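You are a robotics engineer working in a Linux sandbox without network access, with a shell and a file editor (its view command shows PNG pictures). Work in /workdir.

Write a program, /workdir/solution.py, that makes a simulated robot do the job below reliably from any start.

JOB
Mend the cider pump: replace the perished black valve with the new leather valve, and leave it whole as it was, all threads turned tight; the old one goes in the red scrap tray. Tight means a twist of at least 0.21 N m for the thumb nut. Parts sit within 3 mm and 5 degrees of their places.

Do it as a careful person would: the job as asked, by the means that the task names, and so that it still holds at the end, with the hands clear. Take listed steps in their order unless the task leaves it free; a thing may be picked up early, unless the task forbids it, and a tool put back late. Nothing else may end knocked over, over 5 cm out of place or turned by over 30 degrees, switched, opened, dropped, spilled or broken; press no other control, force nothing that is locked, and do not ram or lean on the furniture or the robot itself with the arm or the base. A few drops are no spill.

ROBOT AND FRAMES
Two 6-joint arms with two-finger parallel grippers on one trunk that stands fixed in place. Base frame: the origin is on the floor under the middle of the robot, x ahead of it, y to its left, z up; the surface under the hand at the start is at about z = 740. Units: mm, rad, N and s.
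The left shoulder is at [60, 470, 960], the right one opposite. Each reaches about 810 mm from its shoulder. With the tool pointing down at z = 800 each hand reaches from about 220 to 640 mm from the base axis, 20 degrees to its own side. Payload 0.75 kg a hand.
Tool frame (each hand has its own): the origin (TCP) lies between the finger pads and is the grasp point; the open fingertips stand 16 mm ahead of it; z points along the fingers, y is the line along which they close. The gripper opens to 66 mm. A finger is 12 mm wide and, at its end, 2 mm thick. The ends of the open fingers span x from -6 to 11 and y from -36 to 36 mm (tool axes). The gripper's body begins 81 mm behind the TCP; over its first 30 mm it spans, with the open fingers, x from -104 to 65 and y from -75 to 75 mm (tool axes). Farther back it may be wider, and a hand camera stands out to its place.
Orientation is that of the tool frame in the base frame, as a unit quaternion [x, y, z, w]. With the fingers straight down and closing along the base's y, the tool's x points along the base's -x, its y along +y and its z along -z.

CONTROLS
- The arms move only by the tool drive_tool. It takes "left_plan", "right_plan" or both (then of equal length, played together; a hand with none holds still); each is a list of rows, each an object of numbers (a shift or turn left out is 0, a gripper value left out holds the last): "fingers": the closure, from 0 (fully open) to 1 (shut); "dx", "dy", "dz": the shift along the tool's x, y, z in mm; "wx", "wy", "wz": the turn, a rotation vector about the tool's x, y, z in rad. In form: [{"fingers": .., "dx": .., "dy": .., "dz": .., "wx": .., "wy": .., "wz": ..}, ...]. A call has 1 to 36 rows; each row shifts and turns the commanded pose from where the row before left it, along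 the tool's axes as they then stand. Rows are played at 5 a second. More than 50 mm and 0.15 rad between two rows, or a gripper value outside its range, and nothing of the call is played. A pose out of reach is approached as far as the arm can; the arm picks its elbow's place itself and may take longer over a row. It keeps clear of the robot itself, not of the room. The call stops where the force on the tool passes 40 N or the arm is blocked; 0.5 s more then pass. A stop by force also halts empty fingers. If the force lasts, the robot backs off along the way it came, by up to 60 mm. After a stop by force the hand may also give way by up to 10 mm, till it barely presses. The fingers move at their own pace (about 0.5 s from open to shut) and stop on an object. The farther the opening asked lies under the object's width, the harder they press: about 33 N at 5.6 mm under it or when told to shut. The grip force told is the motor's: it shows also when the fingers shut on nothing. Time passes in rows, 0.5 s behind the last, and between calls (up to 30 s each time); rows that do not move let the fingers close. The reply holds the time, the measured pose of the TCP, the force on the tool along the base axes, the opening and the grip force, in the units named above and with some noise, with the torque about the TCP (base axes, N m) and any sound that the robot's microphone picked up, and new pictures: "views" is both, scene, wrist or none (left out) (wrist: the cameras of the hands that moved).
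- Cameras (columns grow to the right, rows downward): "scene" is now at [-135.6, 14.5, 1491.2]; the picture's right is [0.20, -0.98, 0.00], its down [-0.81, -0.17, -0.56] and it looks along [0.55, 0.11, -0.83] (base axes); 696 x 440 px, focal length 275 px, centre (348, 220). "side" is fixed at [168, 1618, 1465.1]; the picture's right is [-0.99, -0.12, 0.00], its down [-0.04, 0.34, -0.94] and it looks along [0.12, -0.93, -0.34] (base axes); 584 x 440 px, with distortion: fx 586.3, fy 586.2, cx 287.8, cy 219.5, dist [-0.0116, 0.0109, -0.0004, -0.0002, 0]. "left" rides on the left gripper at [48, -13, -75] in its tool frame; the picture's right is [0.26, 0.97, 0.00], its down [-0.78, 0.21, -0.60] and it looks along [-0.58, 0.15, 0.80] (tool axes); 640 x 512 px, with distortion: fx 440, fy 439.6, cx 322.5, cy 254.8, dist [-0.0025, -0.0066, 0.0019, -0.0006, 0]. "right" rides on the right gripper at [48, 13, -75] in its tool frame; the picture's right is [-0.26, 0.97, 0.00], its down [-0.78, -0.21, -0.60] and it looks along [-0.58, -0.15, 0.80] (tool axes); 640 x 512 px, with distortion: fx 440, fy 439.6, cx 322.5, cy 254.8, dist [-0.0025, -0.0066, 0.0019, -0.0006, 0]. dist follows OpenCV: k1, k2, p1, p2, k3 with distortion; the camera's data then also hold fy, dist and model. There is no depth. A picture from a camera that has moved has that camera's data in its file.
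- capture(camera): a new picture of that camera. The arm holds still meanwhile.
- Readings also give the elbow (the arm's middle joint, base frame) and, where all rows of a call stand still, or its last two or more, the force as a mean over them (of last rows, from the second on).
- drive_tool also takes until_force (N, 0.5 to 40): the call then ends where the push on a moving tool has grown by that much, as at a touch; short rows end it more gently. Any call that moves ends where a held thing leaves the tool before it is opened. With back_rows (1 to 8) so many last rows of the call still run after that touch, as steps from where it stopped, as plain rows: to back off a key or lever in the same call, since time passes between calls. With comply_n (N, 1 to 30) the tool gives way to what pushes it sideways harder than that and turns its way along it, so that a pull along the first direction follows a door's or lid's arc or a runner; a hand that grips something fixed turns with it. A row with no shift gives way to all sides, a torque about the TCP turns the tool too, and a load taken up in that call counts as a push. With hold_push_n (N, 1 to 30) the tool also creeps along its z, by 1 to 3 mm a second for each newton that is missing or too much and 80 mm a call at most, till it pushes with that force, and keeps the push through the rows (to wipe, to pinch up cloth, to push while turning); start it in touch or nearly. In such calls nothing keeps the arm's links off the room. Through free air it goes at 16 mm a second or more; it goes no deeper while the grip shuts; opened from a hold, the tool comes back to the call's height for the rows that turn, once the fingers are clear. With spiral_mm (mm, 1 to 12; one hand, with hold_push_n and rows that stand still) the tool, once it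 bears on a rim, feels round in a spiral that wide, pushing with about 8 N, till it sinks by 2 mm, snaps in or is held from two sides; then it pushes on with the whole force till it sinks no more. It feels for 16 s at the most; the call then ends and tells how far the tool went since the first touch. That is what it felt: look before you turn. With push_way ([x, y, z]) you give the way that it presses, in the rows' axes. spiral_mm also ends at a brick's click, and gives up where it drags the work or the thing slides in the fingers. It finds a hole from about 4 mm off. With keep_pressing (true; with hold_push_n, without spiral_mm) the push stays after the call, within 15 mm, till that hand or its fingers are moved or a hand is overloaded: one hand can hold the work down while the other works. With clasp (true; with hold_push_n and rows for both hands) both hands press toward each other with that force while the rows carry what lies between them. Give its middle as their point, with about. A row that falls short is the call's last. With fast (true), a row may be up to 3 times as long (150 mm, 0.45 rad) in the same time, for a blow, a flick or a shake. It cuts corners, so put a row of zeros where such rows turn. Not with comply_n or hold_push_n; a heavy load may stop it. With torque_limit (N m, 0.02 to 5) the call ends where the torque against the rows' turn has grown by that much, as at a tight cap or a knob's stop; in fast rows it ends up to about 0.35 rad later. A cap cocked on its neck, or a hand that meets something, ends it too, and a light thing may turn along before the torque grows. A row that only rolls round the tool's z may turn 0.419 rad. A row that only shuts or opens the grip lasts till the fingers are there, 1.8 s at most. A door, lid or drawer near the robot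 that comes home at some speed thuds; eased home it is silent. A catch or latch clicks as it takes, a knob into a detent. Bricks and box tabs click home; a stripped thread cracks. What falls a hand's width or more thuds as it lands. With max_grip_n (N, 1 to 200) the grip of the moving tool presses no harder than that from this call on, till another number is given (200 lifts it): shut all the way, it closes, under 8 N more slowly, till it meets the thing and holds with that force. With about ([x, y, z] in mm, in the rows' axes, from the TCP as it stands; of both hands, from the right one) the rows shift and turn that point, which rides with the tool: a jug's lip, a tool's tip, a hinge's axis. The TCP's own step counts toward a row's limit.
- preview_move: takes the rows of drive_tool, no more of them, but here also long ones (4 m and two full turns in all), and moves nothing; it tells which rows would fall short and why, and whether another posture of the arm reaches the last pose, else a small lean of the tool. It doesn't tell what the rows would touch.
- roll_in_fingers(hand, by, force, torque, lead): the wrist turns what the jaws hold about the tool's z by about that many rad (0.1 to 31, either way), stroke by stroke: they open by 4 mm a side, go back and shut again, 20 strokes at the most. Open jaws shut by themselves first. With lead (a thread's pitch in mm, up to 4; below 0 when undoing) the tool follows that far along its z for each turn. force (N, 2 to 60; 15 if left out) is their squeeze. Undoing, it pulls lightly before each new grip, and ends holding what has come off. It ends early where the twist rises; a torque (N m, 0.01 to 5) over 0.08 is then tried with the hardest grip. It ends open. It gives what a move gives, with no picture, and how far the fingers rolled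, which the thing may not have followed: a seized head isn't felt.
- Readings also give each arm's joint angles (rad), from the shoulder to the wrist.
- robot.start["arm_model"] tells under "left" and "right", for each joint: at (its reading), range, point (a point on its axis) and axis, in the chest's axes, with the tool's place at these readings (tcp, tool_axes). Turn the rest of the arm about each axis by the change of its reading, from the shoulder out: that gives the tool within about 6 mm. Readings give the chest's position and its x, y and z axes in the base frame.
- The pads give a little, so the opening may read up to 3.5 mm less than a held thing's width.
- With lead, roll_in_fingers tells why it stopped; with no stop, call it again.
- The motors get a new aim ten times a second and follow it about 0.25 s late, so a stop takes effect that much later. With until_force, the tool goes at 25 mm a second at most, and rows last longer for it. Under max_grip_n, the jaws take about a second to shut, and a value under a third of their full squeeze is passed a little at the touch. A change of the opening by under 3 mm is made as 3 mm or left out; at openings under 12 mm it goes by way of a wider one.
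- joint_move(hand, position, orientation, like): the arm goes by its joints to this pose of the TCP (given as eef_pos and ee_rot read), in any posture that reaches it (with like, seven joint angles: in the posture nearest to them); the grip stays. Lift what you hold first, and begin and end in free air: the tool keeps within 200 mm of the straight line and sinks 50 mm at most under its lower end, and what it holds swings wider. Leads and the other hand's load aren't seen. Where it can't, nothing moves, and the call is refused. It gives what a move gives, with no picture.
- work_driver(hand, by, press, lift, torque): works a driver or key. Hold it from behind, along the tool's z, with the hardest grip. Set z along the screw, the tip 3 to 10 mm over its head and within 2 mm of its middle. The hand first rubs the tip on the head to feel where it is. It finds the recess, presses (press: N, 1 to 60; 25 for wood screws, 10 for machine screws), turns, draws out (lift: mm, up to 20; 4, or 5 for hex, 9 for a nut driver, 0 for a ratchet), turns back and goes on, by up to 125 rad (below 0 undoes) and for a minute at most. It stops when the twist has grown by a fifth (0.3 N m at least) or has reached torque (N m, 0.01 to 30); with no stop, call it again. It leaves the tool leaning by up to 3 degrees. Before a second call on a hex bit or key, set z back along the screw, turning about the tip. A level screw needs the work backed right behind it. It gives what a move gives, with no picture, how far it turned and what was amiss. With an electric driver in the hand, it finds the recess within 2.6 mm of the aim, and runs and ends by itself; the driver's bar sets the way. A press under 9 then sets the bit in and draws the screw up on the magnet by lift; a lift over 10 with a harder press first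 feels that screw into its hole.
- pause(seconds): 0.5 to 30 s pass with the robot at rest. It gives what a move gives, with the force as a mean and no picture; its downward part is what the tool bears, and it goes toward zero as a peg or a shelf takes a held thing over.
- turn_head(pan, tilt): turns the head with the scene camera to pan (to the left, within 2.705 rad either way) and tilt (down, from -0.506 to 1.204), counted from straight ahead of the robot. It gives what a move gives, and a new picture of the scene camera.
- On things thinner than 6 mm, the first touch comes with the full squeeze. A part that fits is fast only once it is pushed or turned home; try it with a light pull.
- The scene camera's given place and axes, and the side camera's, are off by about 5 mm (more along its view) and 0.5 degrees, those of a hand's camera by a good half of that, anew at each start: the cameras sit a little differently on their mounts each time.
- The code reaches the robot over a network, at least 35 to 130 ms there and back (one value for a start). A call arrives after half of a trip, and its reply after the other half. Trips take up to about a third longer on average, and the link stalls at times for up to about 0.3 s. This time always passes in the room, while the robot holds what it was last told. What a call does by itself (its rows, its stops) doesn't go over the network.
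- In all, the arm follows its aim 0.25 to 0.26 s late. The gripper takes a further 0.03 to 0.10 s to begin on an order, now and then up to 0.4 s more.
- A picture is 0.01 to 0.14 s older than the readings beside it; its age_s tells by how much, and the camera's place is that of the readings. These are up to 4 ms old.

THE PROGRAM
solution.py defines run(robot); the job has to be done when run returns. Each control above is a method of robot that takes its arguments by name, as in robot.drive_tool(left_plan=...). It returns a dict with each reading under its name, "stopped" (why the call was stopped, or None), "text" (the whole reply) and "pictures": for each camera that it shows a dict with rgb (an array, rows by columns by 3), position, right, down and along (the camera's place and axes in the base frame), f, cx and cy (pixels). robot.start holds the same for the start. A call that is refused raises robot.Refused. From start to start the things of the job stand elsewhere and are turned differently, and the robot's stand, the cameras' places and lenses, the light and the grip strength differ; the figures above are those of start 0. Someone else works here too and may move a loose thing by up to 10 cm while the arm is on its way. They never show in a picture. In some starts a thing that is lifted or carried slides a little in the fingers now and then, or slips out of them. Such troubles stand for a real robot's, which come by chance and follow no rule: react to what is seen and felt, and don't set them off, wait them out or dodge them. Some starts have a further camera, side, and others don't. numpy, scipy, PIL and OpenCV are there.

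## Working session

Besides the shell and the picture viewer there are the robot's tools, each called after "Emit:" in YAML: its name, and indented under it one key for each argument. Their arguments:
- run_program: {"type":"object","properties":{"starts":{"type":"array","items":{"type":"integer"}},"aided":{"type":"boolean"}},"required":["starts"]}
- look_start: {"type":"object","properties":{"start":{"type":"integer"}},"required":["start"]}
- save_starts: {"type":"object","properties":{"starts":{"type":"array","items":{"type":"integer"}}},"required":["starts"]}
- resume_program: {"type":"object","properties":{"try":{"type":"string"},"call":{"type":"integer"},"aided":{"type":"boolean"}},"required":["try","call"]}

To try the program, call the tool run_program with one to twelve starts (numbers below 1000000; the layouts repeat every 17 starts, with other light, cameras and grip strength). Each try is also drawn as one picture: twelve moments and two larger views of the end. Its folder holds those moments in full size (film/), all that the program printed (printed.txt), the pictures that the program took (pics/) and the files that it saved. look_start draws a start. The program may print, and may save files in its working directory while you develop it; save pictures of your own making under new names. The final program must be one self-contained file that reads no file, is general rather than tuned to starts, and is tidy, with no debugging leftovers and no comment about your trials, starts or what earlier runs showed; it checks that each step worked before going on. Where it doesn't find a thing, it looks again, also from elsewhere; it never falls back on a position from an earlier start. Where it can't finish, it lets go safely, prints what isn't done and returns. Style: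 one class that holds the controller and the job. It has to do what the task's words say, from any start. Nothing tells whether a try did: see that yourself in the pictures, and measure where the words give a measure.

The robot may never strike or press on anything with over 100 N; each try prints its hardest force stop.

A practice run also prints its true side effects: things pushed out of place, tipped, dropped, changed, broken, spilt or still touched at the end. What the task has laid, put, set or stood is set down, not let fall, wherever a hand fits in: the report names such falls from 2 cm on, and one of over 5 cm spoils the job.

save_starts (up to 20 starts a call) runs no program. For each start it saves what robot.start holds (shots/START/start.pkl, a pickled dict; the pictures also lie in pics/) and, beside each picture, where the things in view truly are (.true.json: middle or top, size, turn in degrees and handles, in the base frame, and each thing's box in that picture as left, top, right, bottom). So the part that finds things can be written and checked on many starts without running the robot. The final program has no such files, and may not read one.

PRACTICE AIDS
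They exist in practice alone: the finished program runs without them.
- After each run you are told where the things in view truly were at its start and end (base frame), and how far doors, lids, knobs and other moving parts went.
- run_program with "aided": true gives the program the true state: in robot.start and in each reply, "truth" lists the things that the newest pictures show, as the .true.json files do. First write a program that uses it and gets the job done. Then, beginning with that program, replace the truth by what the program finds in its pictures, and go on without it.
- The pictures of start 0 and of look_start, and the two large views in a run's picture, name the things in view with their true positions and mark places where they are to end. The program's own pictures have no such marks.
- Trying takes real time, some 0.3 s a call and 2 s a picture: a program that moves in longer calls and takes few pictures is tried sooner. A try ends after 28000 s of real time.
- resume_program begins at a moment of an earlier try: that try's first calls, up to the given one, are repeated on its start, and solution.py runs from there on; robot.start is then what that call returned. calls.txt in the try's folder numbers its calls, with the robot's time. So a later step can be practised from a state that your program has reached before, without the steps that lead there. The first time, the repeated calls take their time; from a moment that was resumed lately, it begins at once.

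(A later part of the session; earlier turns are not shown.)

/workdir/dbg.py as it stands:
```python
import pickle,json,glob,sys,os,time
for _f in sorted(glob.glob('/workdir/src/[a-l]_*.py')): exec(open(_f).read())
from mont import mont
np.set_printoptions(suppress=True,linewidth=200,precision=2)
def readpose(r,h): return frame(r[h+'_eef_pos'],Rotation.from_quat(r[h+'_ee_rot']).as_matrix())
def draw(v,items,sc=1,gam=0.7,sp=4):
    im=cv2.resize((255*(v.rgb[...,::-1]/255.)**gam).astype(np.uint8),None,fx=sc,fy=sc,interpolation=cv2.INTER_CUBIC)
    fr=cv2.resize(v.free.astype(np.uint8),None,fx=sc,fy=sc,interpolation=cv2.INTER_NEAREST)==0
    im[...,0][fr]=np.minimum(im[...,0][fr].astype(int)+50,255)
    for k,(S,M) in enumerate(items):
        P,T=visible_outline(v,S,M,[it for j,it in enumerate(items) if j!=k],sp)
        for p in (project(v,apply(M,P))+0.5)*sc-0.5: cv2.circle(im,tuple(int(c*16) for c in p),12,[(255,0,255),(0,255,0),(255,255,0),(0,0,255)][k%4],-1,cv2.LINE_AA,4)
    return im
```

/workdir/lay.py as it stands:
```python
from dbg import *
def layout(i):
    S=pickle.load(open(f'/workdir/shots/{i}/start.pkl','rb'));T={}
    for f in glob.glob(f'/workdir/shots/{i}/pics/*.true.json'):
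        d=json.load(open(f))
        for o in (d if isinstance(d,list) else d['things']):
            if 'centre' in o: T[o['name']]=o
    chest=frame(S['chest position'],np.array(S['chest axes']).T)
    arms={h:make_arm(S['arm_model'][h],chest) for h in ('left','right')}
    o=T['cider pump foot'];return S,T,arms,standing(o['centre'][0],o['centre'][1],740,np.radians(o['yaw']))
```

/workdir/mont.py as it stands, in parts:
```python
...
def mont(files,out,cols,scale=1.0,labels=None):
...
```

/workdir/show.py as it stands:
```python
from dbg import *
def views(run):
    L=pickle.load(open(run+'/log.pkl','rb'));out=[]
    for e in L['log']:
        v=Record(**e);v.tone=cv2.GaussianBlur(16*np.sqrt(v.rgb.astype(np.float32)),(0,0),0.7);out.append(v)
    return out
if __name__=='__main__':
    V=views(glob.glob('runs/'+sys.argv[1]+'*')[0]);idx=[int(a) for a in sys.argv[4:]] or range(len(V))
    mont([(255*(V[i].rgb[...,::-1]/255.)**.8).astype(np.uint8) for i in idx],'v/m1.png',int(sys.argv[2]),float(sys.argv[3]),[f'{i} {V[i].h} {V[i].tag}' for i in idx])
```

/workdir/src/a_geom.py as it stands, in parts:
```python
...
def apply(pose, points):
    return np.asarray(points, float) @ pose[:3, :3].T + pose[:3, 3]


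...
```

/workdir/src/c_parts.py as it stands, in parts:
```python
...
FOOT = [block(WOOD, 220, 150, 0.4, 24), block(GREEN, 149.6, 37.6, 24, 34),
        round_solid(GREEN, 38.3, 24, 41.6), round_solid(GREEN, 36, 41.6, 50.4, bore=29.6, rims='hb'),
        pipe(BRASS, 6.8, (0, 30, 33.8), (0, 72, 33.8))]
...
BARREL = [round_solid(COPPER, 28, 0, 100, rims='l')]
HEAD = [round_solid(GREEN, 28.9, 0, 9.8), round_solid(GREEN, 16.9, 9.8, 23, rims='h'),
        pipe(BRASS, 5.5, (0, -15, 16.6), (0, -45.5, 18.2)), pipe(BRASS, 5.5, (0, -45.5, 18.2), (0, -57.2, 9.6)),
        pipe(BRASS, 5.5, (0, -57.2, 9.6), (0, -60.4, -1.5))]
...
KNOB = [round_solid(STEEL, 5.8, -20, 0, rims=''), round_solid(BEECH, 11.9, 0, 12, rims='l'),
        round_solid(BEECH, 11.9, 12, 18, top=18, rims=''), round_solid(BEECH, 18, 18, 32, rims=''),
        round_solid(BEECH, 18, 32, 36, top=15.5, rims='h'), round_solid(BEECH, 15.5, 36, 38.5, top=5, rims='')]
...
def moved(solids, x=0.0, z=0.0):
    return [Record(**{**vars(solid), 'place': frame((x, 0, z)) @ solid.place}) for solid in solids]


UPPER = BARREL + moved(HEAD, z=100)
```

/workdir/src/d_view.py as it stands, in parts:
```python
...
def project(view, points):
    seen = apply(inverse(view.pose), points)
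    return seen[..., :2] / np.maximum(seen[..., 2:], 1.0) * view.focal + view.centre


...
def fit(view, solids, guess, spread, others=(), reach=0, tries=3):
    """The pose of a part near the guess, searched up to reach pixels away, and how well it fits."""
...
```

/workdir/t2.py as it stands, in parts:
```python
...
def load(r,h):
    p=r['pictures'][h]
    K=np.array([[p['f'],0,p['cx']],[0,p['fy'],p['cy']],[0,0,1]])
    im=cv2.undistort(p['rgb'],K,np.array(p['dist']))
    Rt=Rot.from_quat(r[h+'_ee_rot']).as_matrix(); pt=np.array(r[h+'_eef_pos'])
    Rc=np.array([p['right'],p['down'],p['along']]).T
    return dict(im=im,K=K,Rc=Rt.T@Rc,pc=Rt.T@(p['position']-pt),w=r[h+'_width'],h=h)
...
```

View /workdir/v/m1.png

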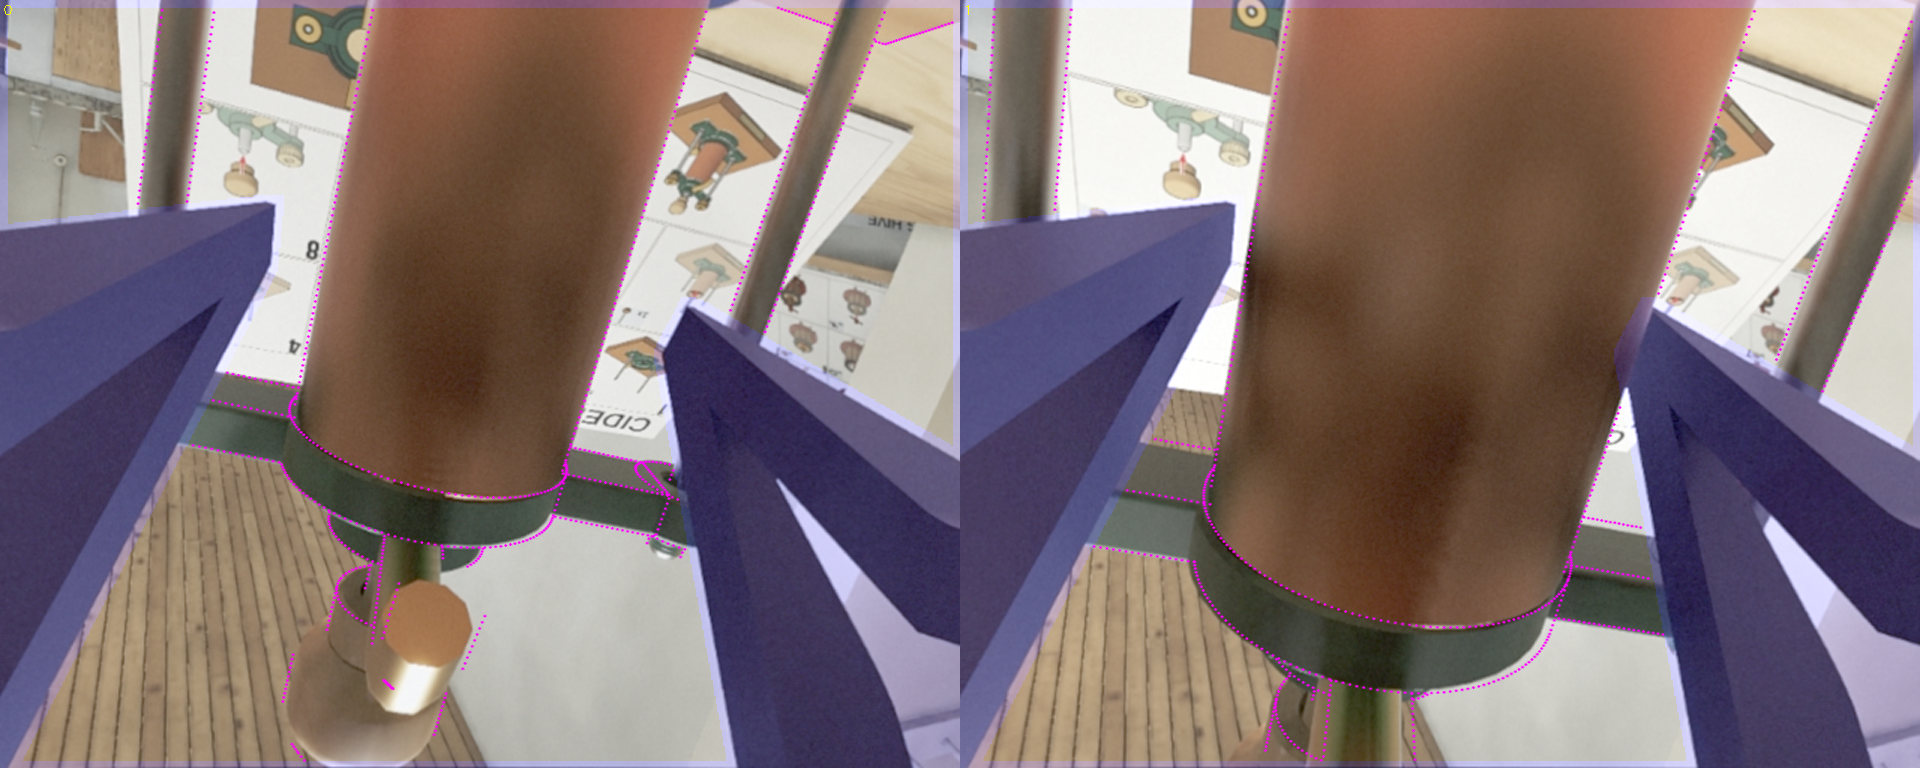

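```bash
cd /workdir && sed -n '/^RESUME/,$p' runs/020_start9/solution.py | cut -c1-260 | head -50; sed -n '/^RESUME/,$p' runs/012_start9/solution.py | cut -c1-260 | head -40; sed -n '/^RESUME/,$p' runs/011_start9/solution.py | cut -c1-260 | head -50
```

```text
RESUME=('018_start9',9)
def down(x,h,n=14,f=4):
    T=x.tool(h);return x.move(h,frame([0,0,-n])@T,step=2.,until_force=f)
def park(x,h,p,way,lean,hz):
    x.move(h,frame([0,0,70])@x.tool(h))
    x.jgo(h,frame((p[0],p[1],1000),aimed(way,lean)));x.move(h,frame((p[0],p[1],740+hz+30),aimed(way,lean)))
    x.settle(h,frame((p[0],p[1],740+hz+8),aimed(way,lean)),1.5,2);down(x,h,16);x.jaws(h,45)
    x.move(h,frame([0,0,50])@x.tool(h));x.snap(h,'parked');x.tr('nut','foot')
    x.move(h,frame([0,0,150])@x.tool(h))
def job(x):
    x.belief[-3:]+=[26,5,.245];x.doubt[-3:,-3:]+=np.diag([100,100,.01])
    yaw=x.belief[-1];x.jaws('right',66)
    h='left';w0=yaw
    def roll(a,n,dz=0): return [{'wz':-a/n,'dz':-dz/n}]*n
    nut=apply(x.foot(),[58,0,180]);P=PUMP
    x.jaws(h,38);x.jgo(h,frame(nut+[-40,40,100],aimed(w0,.2)));x.fix(h,P,60)
    nut=apply(x.foot(),[58,0,180])
    x.settle(h,frame(nut+[0,0,45],aimed(w0,0)),2,2);Pp=x.fix(h,P,30)
    def nutfit(g):
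        v=x.snap(h,'nut');N=fit(v,NUT,g,[5,5,5,.03,.03,.001],others=[(P,Pp)],reach=30);print('nut %.2f'%N.quality,N.pose[:3,3],x.tool(h)[:3,3],[o['centre'] for o in x.log[-1]['truth'] if 'nut' in o['name']]);return N.pose
    C=nutfit(Pp@frame((58,0,158)))[:3,3]+[0,0,21]
    x.settle(h,frame(C+[0,0,10],aimed(w0,0)),1.5,2)
    C=nutfit(Pp@frame((58,0,158)))[:3,3]+[0,0,21]
    x.settle(h,frame(C,aimed(w0,0)),1,3);x.drive(h,roll(.6,2))
    for k in range(24):
        x.drive(h,roll(-1.2,3)+[{},{'fingers':1.}]+roll(1.2,3,.24 if k<21 else 0)+([{},{'fingers':1-36/66}] if k<23 else []))
        if k%8==7: x.st(h);nutfit(standing(*(x.tool(h)[:3,3]-[0,0,21])))
    x.move(h,frame([0,0,25])@x.tool(h));x.snap(h,'off');x.tr('nut','foot')
    x.move(h,frame(x.tool(h)[:3,3]+[-50,30,30],aimed(w0,.1)))
    park(x,h,(300,400),-.3,0,21)
    x.jgo(h,frame((300,380,1050),DOWN));x.jaws(h,66)
RESUME=('011_start9',9)
def job(x):
    h='left'
    def roll(a,n,dz=0): return [{'wz':-a/n,'dz':-dz/n}]*n
    x.drive(h,[{'dz':6.}]*2);x.jaws(h,38)
    yaw=np.radians(-86)
    C=x.tool(h)[:3,3].copy();C[2]=921
    x.settle(h,frame(C,aimed(yaw,0)),1,3)
    v=x.snap(h,'open')
    N=fit(v,NUT,standing(C[0],C[1],903),[5,5,5,.05,.05,.001],reach=40,tries=4);print(N.quality,N.pose[:3,3])
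    x.settle(h,frame(N.pose[:3,3]+[0,0,16],aimed(yaw,0)),.6,4)
    x.drive(h,roll(-.8,3))
    for k in range(26):
        x.drive(h,roll(1.6,4)+[{},{'fingers':1.}]);a0=heading(-x.read(h)[:3,0])
        s=x.drive(h,roll(-1.6,4,-.32),torque_limit=.15)
        if s or k%5==0: x.st(h,'stroke %d %.2f'%(k,heading(-x.read(h)[:3,0])-a0))
        if s: break
        x.jaws(h,36)
    x.snap(h,'tight');x.tr('nut','foot')
    x.jaws(h,36);x.move(h,frame(x.tool(h)[:3,3],aimed(yaw+.6,0)));x.jaws(h,0);a0=heading(-x.read(h)[:3,0])
    for k in range(16):
        x.drive(h,roll(-.04,1)+[{}]*2);print('%.3f'%(heading(-x.read(h)[:3,0])-a0),x.now[h+'_wrist_torque'],x.width(h),[l for l in x.now['text'].split('\n') if 'ound' in l])
        if k%4==3: x.snap(h,'t');x.tr('nut','foot')
    print(x.now['text'])
RESUME=('007_start9',9)
def job(x):
    h='left'
    yaw=x.belief[-1]
    def roll(a,n,dz=0): return [{'wz':-a/n,'dz':-dz/n}]*n
    C=x.tool(h)[:3,3].copy()
    x.settle(h,frame(C,aimed(yaw,0)),1,2)
    v=x.snap(h,'open')
    N=fit(v,NUT,standing(C[0],C[1],903),[5,5,5,.05,.05,.001],reach=30,tries=4)
    x.settle(h,frame(N.pose[:3,3]+[0,0,19],aimed(yaw,0)),.6,4)
    x.jaws(h,0)
    x.move(h,frame([0,0,15])@x.tool(h))
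    def look(tag):
        v=x.snap(h,tag);T=x.tool(h)
        N=fit(v,NUT,T@frame([0,0,17],DOWN),[4,4,4,.03,.03,.001],reach=20,tries=3)
        P=fit(v,FOOT+moved(UPPER,z=46),x.foot(),[20,20,20,.05,.05,.05],others=[(NUT,N.pose),(moved(KNOB,z=186),x.foot())],reach=20)
        tip=apply(P.pose,[-58,0,163]);x.inhand=(inverse(T)@N.pose)[:3,3]
        t=x.log[-1]['truth'];n=[o for o in t if o['name']=='thumb nut'][0];f=[o for o in t if 'foot' in o['name']][0]
        print(tag,'q %.2f %.2f'%(N.quality,P.quality),'nut-tip',N.pose[:3,3]-tip,'F',x.now[h+'_contact_force'],n['centre'],n['yaw'],f['centre'],f['tilt'],(x.now['stopped'] or '')[:50])
        return N.pose[:3,3]-tip
    for off in (2.6,2.,1.4,.7):
        d=look('up')
        x.settle(h,frame(-d+[off,0,3])@x.tool(h),.5,4)
        x.drive(h,[{'dz':2.}]*7,until_force=3);d=look('touch')
        e=np.array([off,0,0])-d;e[2]=0
        if np.linalg.norm(e)>.4:
            g=frame(e)@x.tool(h)
            for i in range(4):
                e=g[:3,3]-x.tool(h)[:3,3];e[2]=0
                if np.linalg.norm(e)>.25: x.move(h,frame(e)@x.tool(h))
        x.drive(h,[{}]*3,hold_push_n=3);d=look('push')
        x.drive(h,roll(-.7,4),hold_push_n=3,about=list(map(float,x.inhand)));d=look('turned')
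        x.drive(h,[{'dz':-2.}]*5);d=look('pulled1');x.drive(h,[{'dz':-2.}]*4);d=look('pulled2')
        if d[2]<2: break
        x.drive(h,roll(.7,2))
```

```bash
cd /workdir && cp -r src src_old && cat > t16.py <<'E'
from show import *
V=views('runs/028_start9')
S=FOOT+moved(UPPER,z=46)+moved(KNOB,z=186)
ims=[]
for i in (0,1,2):
    v=V[i];f=fit(v,FOOT+moved(BARREL,z=46),v.fit,[30,30,30,.1,.1,.1],[(moved(HEAD,z=146),v.fit)])
    im=draw(v,[(S,f.pose)],3,.5,5);c=(project(v,apply(f.pose,[0,-15,158]))*3).astype(int)
    x0=np.clip(c[0]-450,0,1920-900);y0=np.clip(c[1]-380,0,1536-760);ims.append(im[y0:y0+760,x0:x0+900])
VV=pickle.load(open('V.pkl','rb'))
from lay import layout
for i,h,v,_ in VV[:1]:
    F=layout(i)[3];im=draw(v,[(S,F)],5,.6,4);c=(project(v,apply(F,[0,-15,158]))*5).astype(int)
    x0=np.clip(c[0]-450,0,3200-900);y0=np.clip(c[1]-380,0,2560-760);ims.append(im[y0:y0+760,x0:x0+900])
mont(ims,'v/m1.png',2)
E
python3 t16.py
```

```text
(no output)
```

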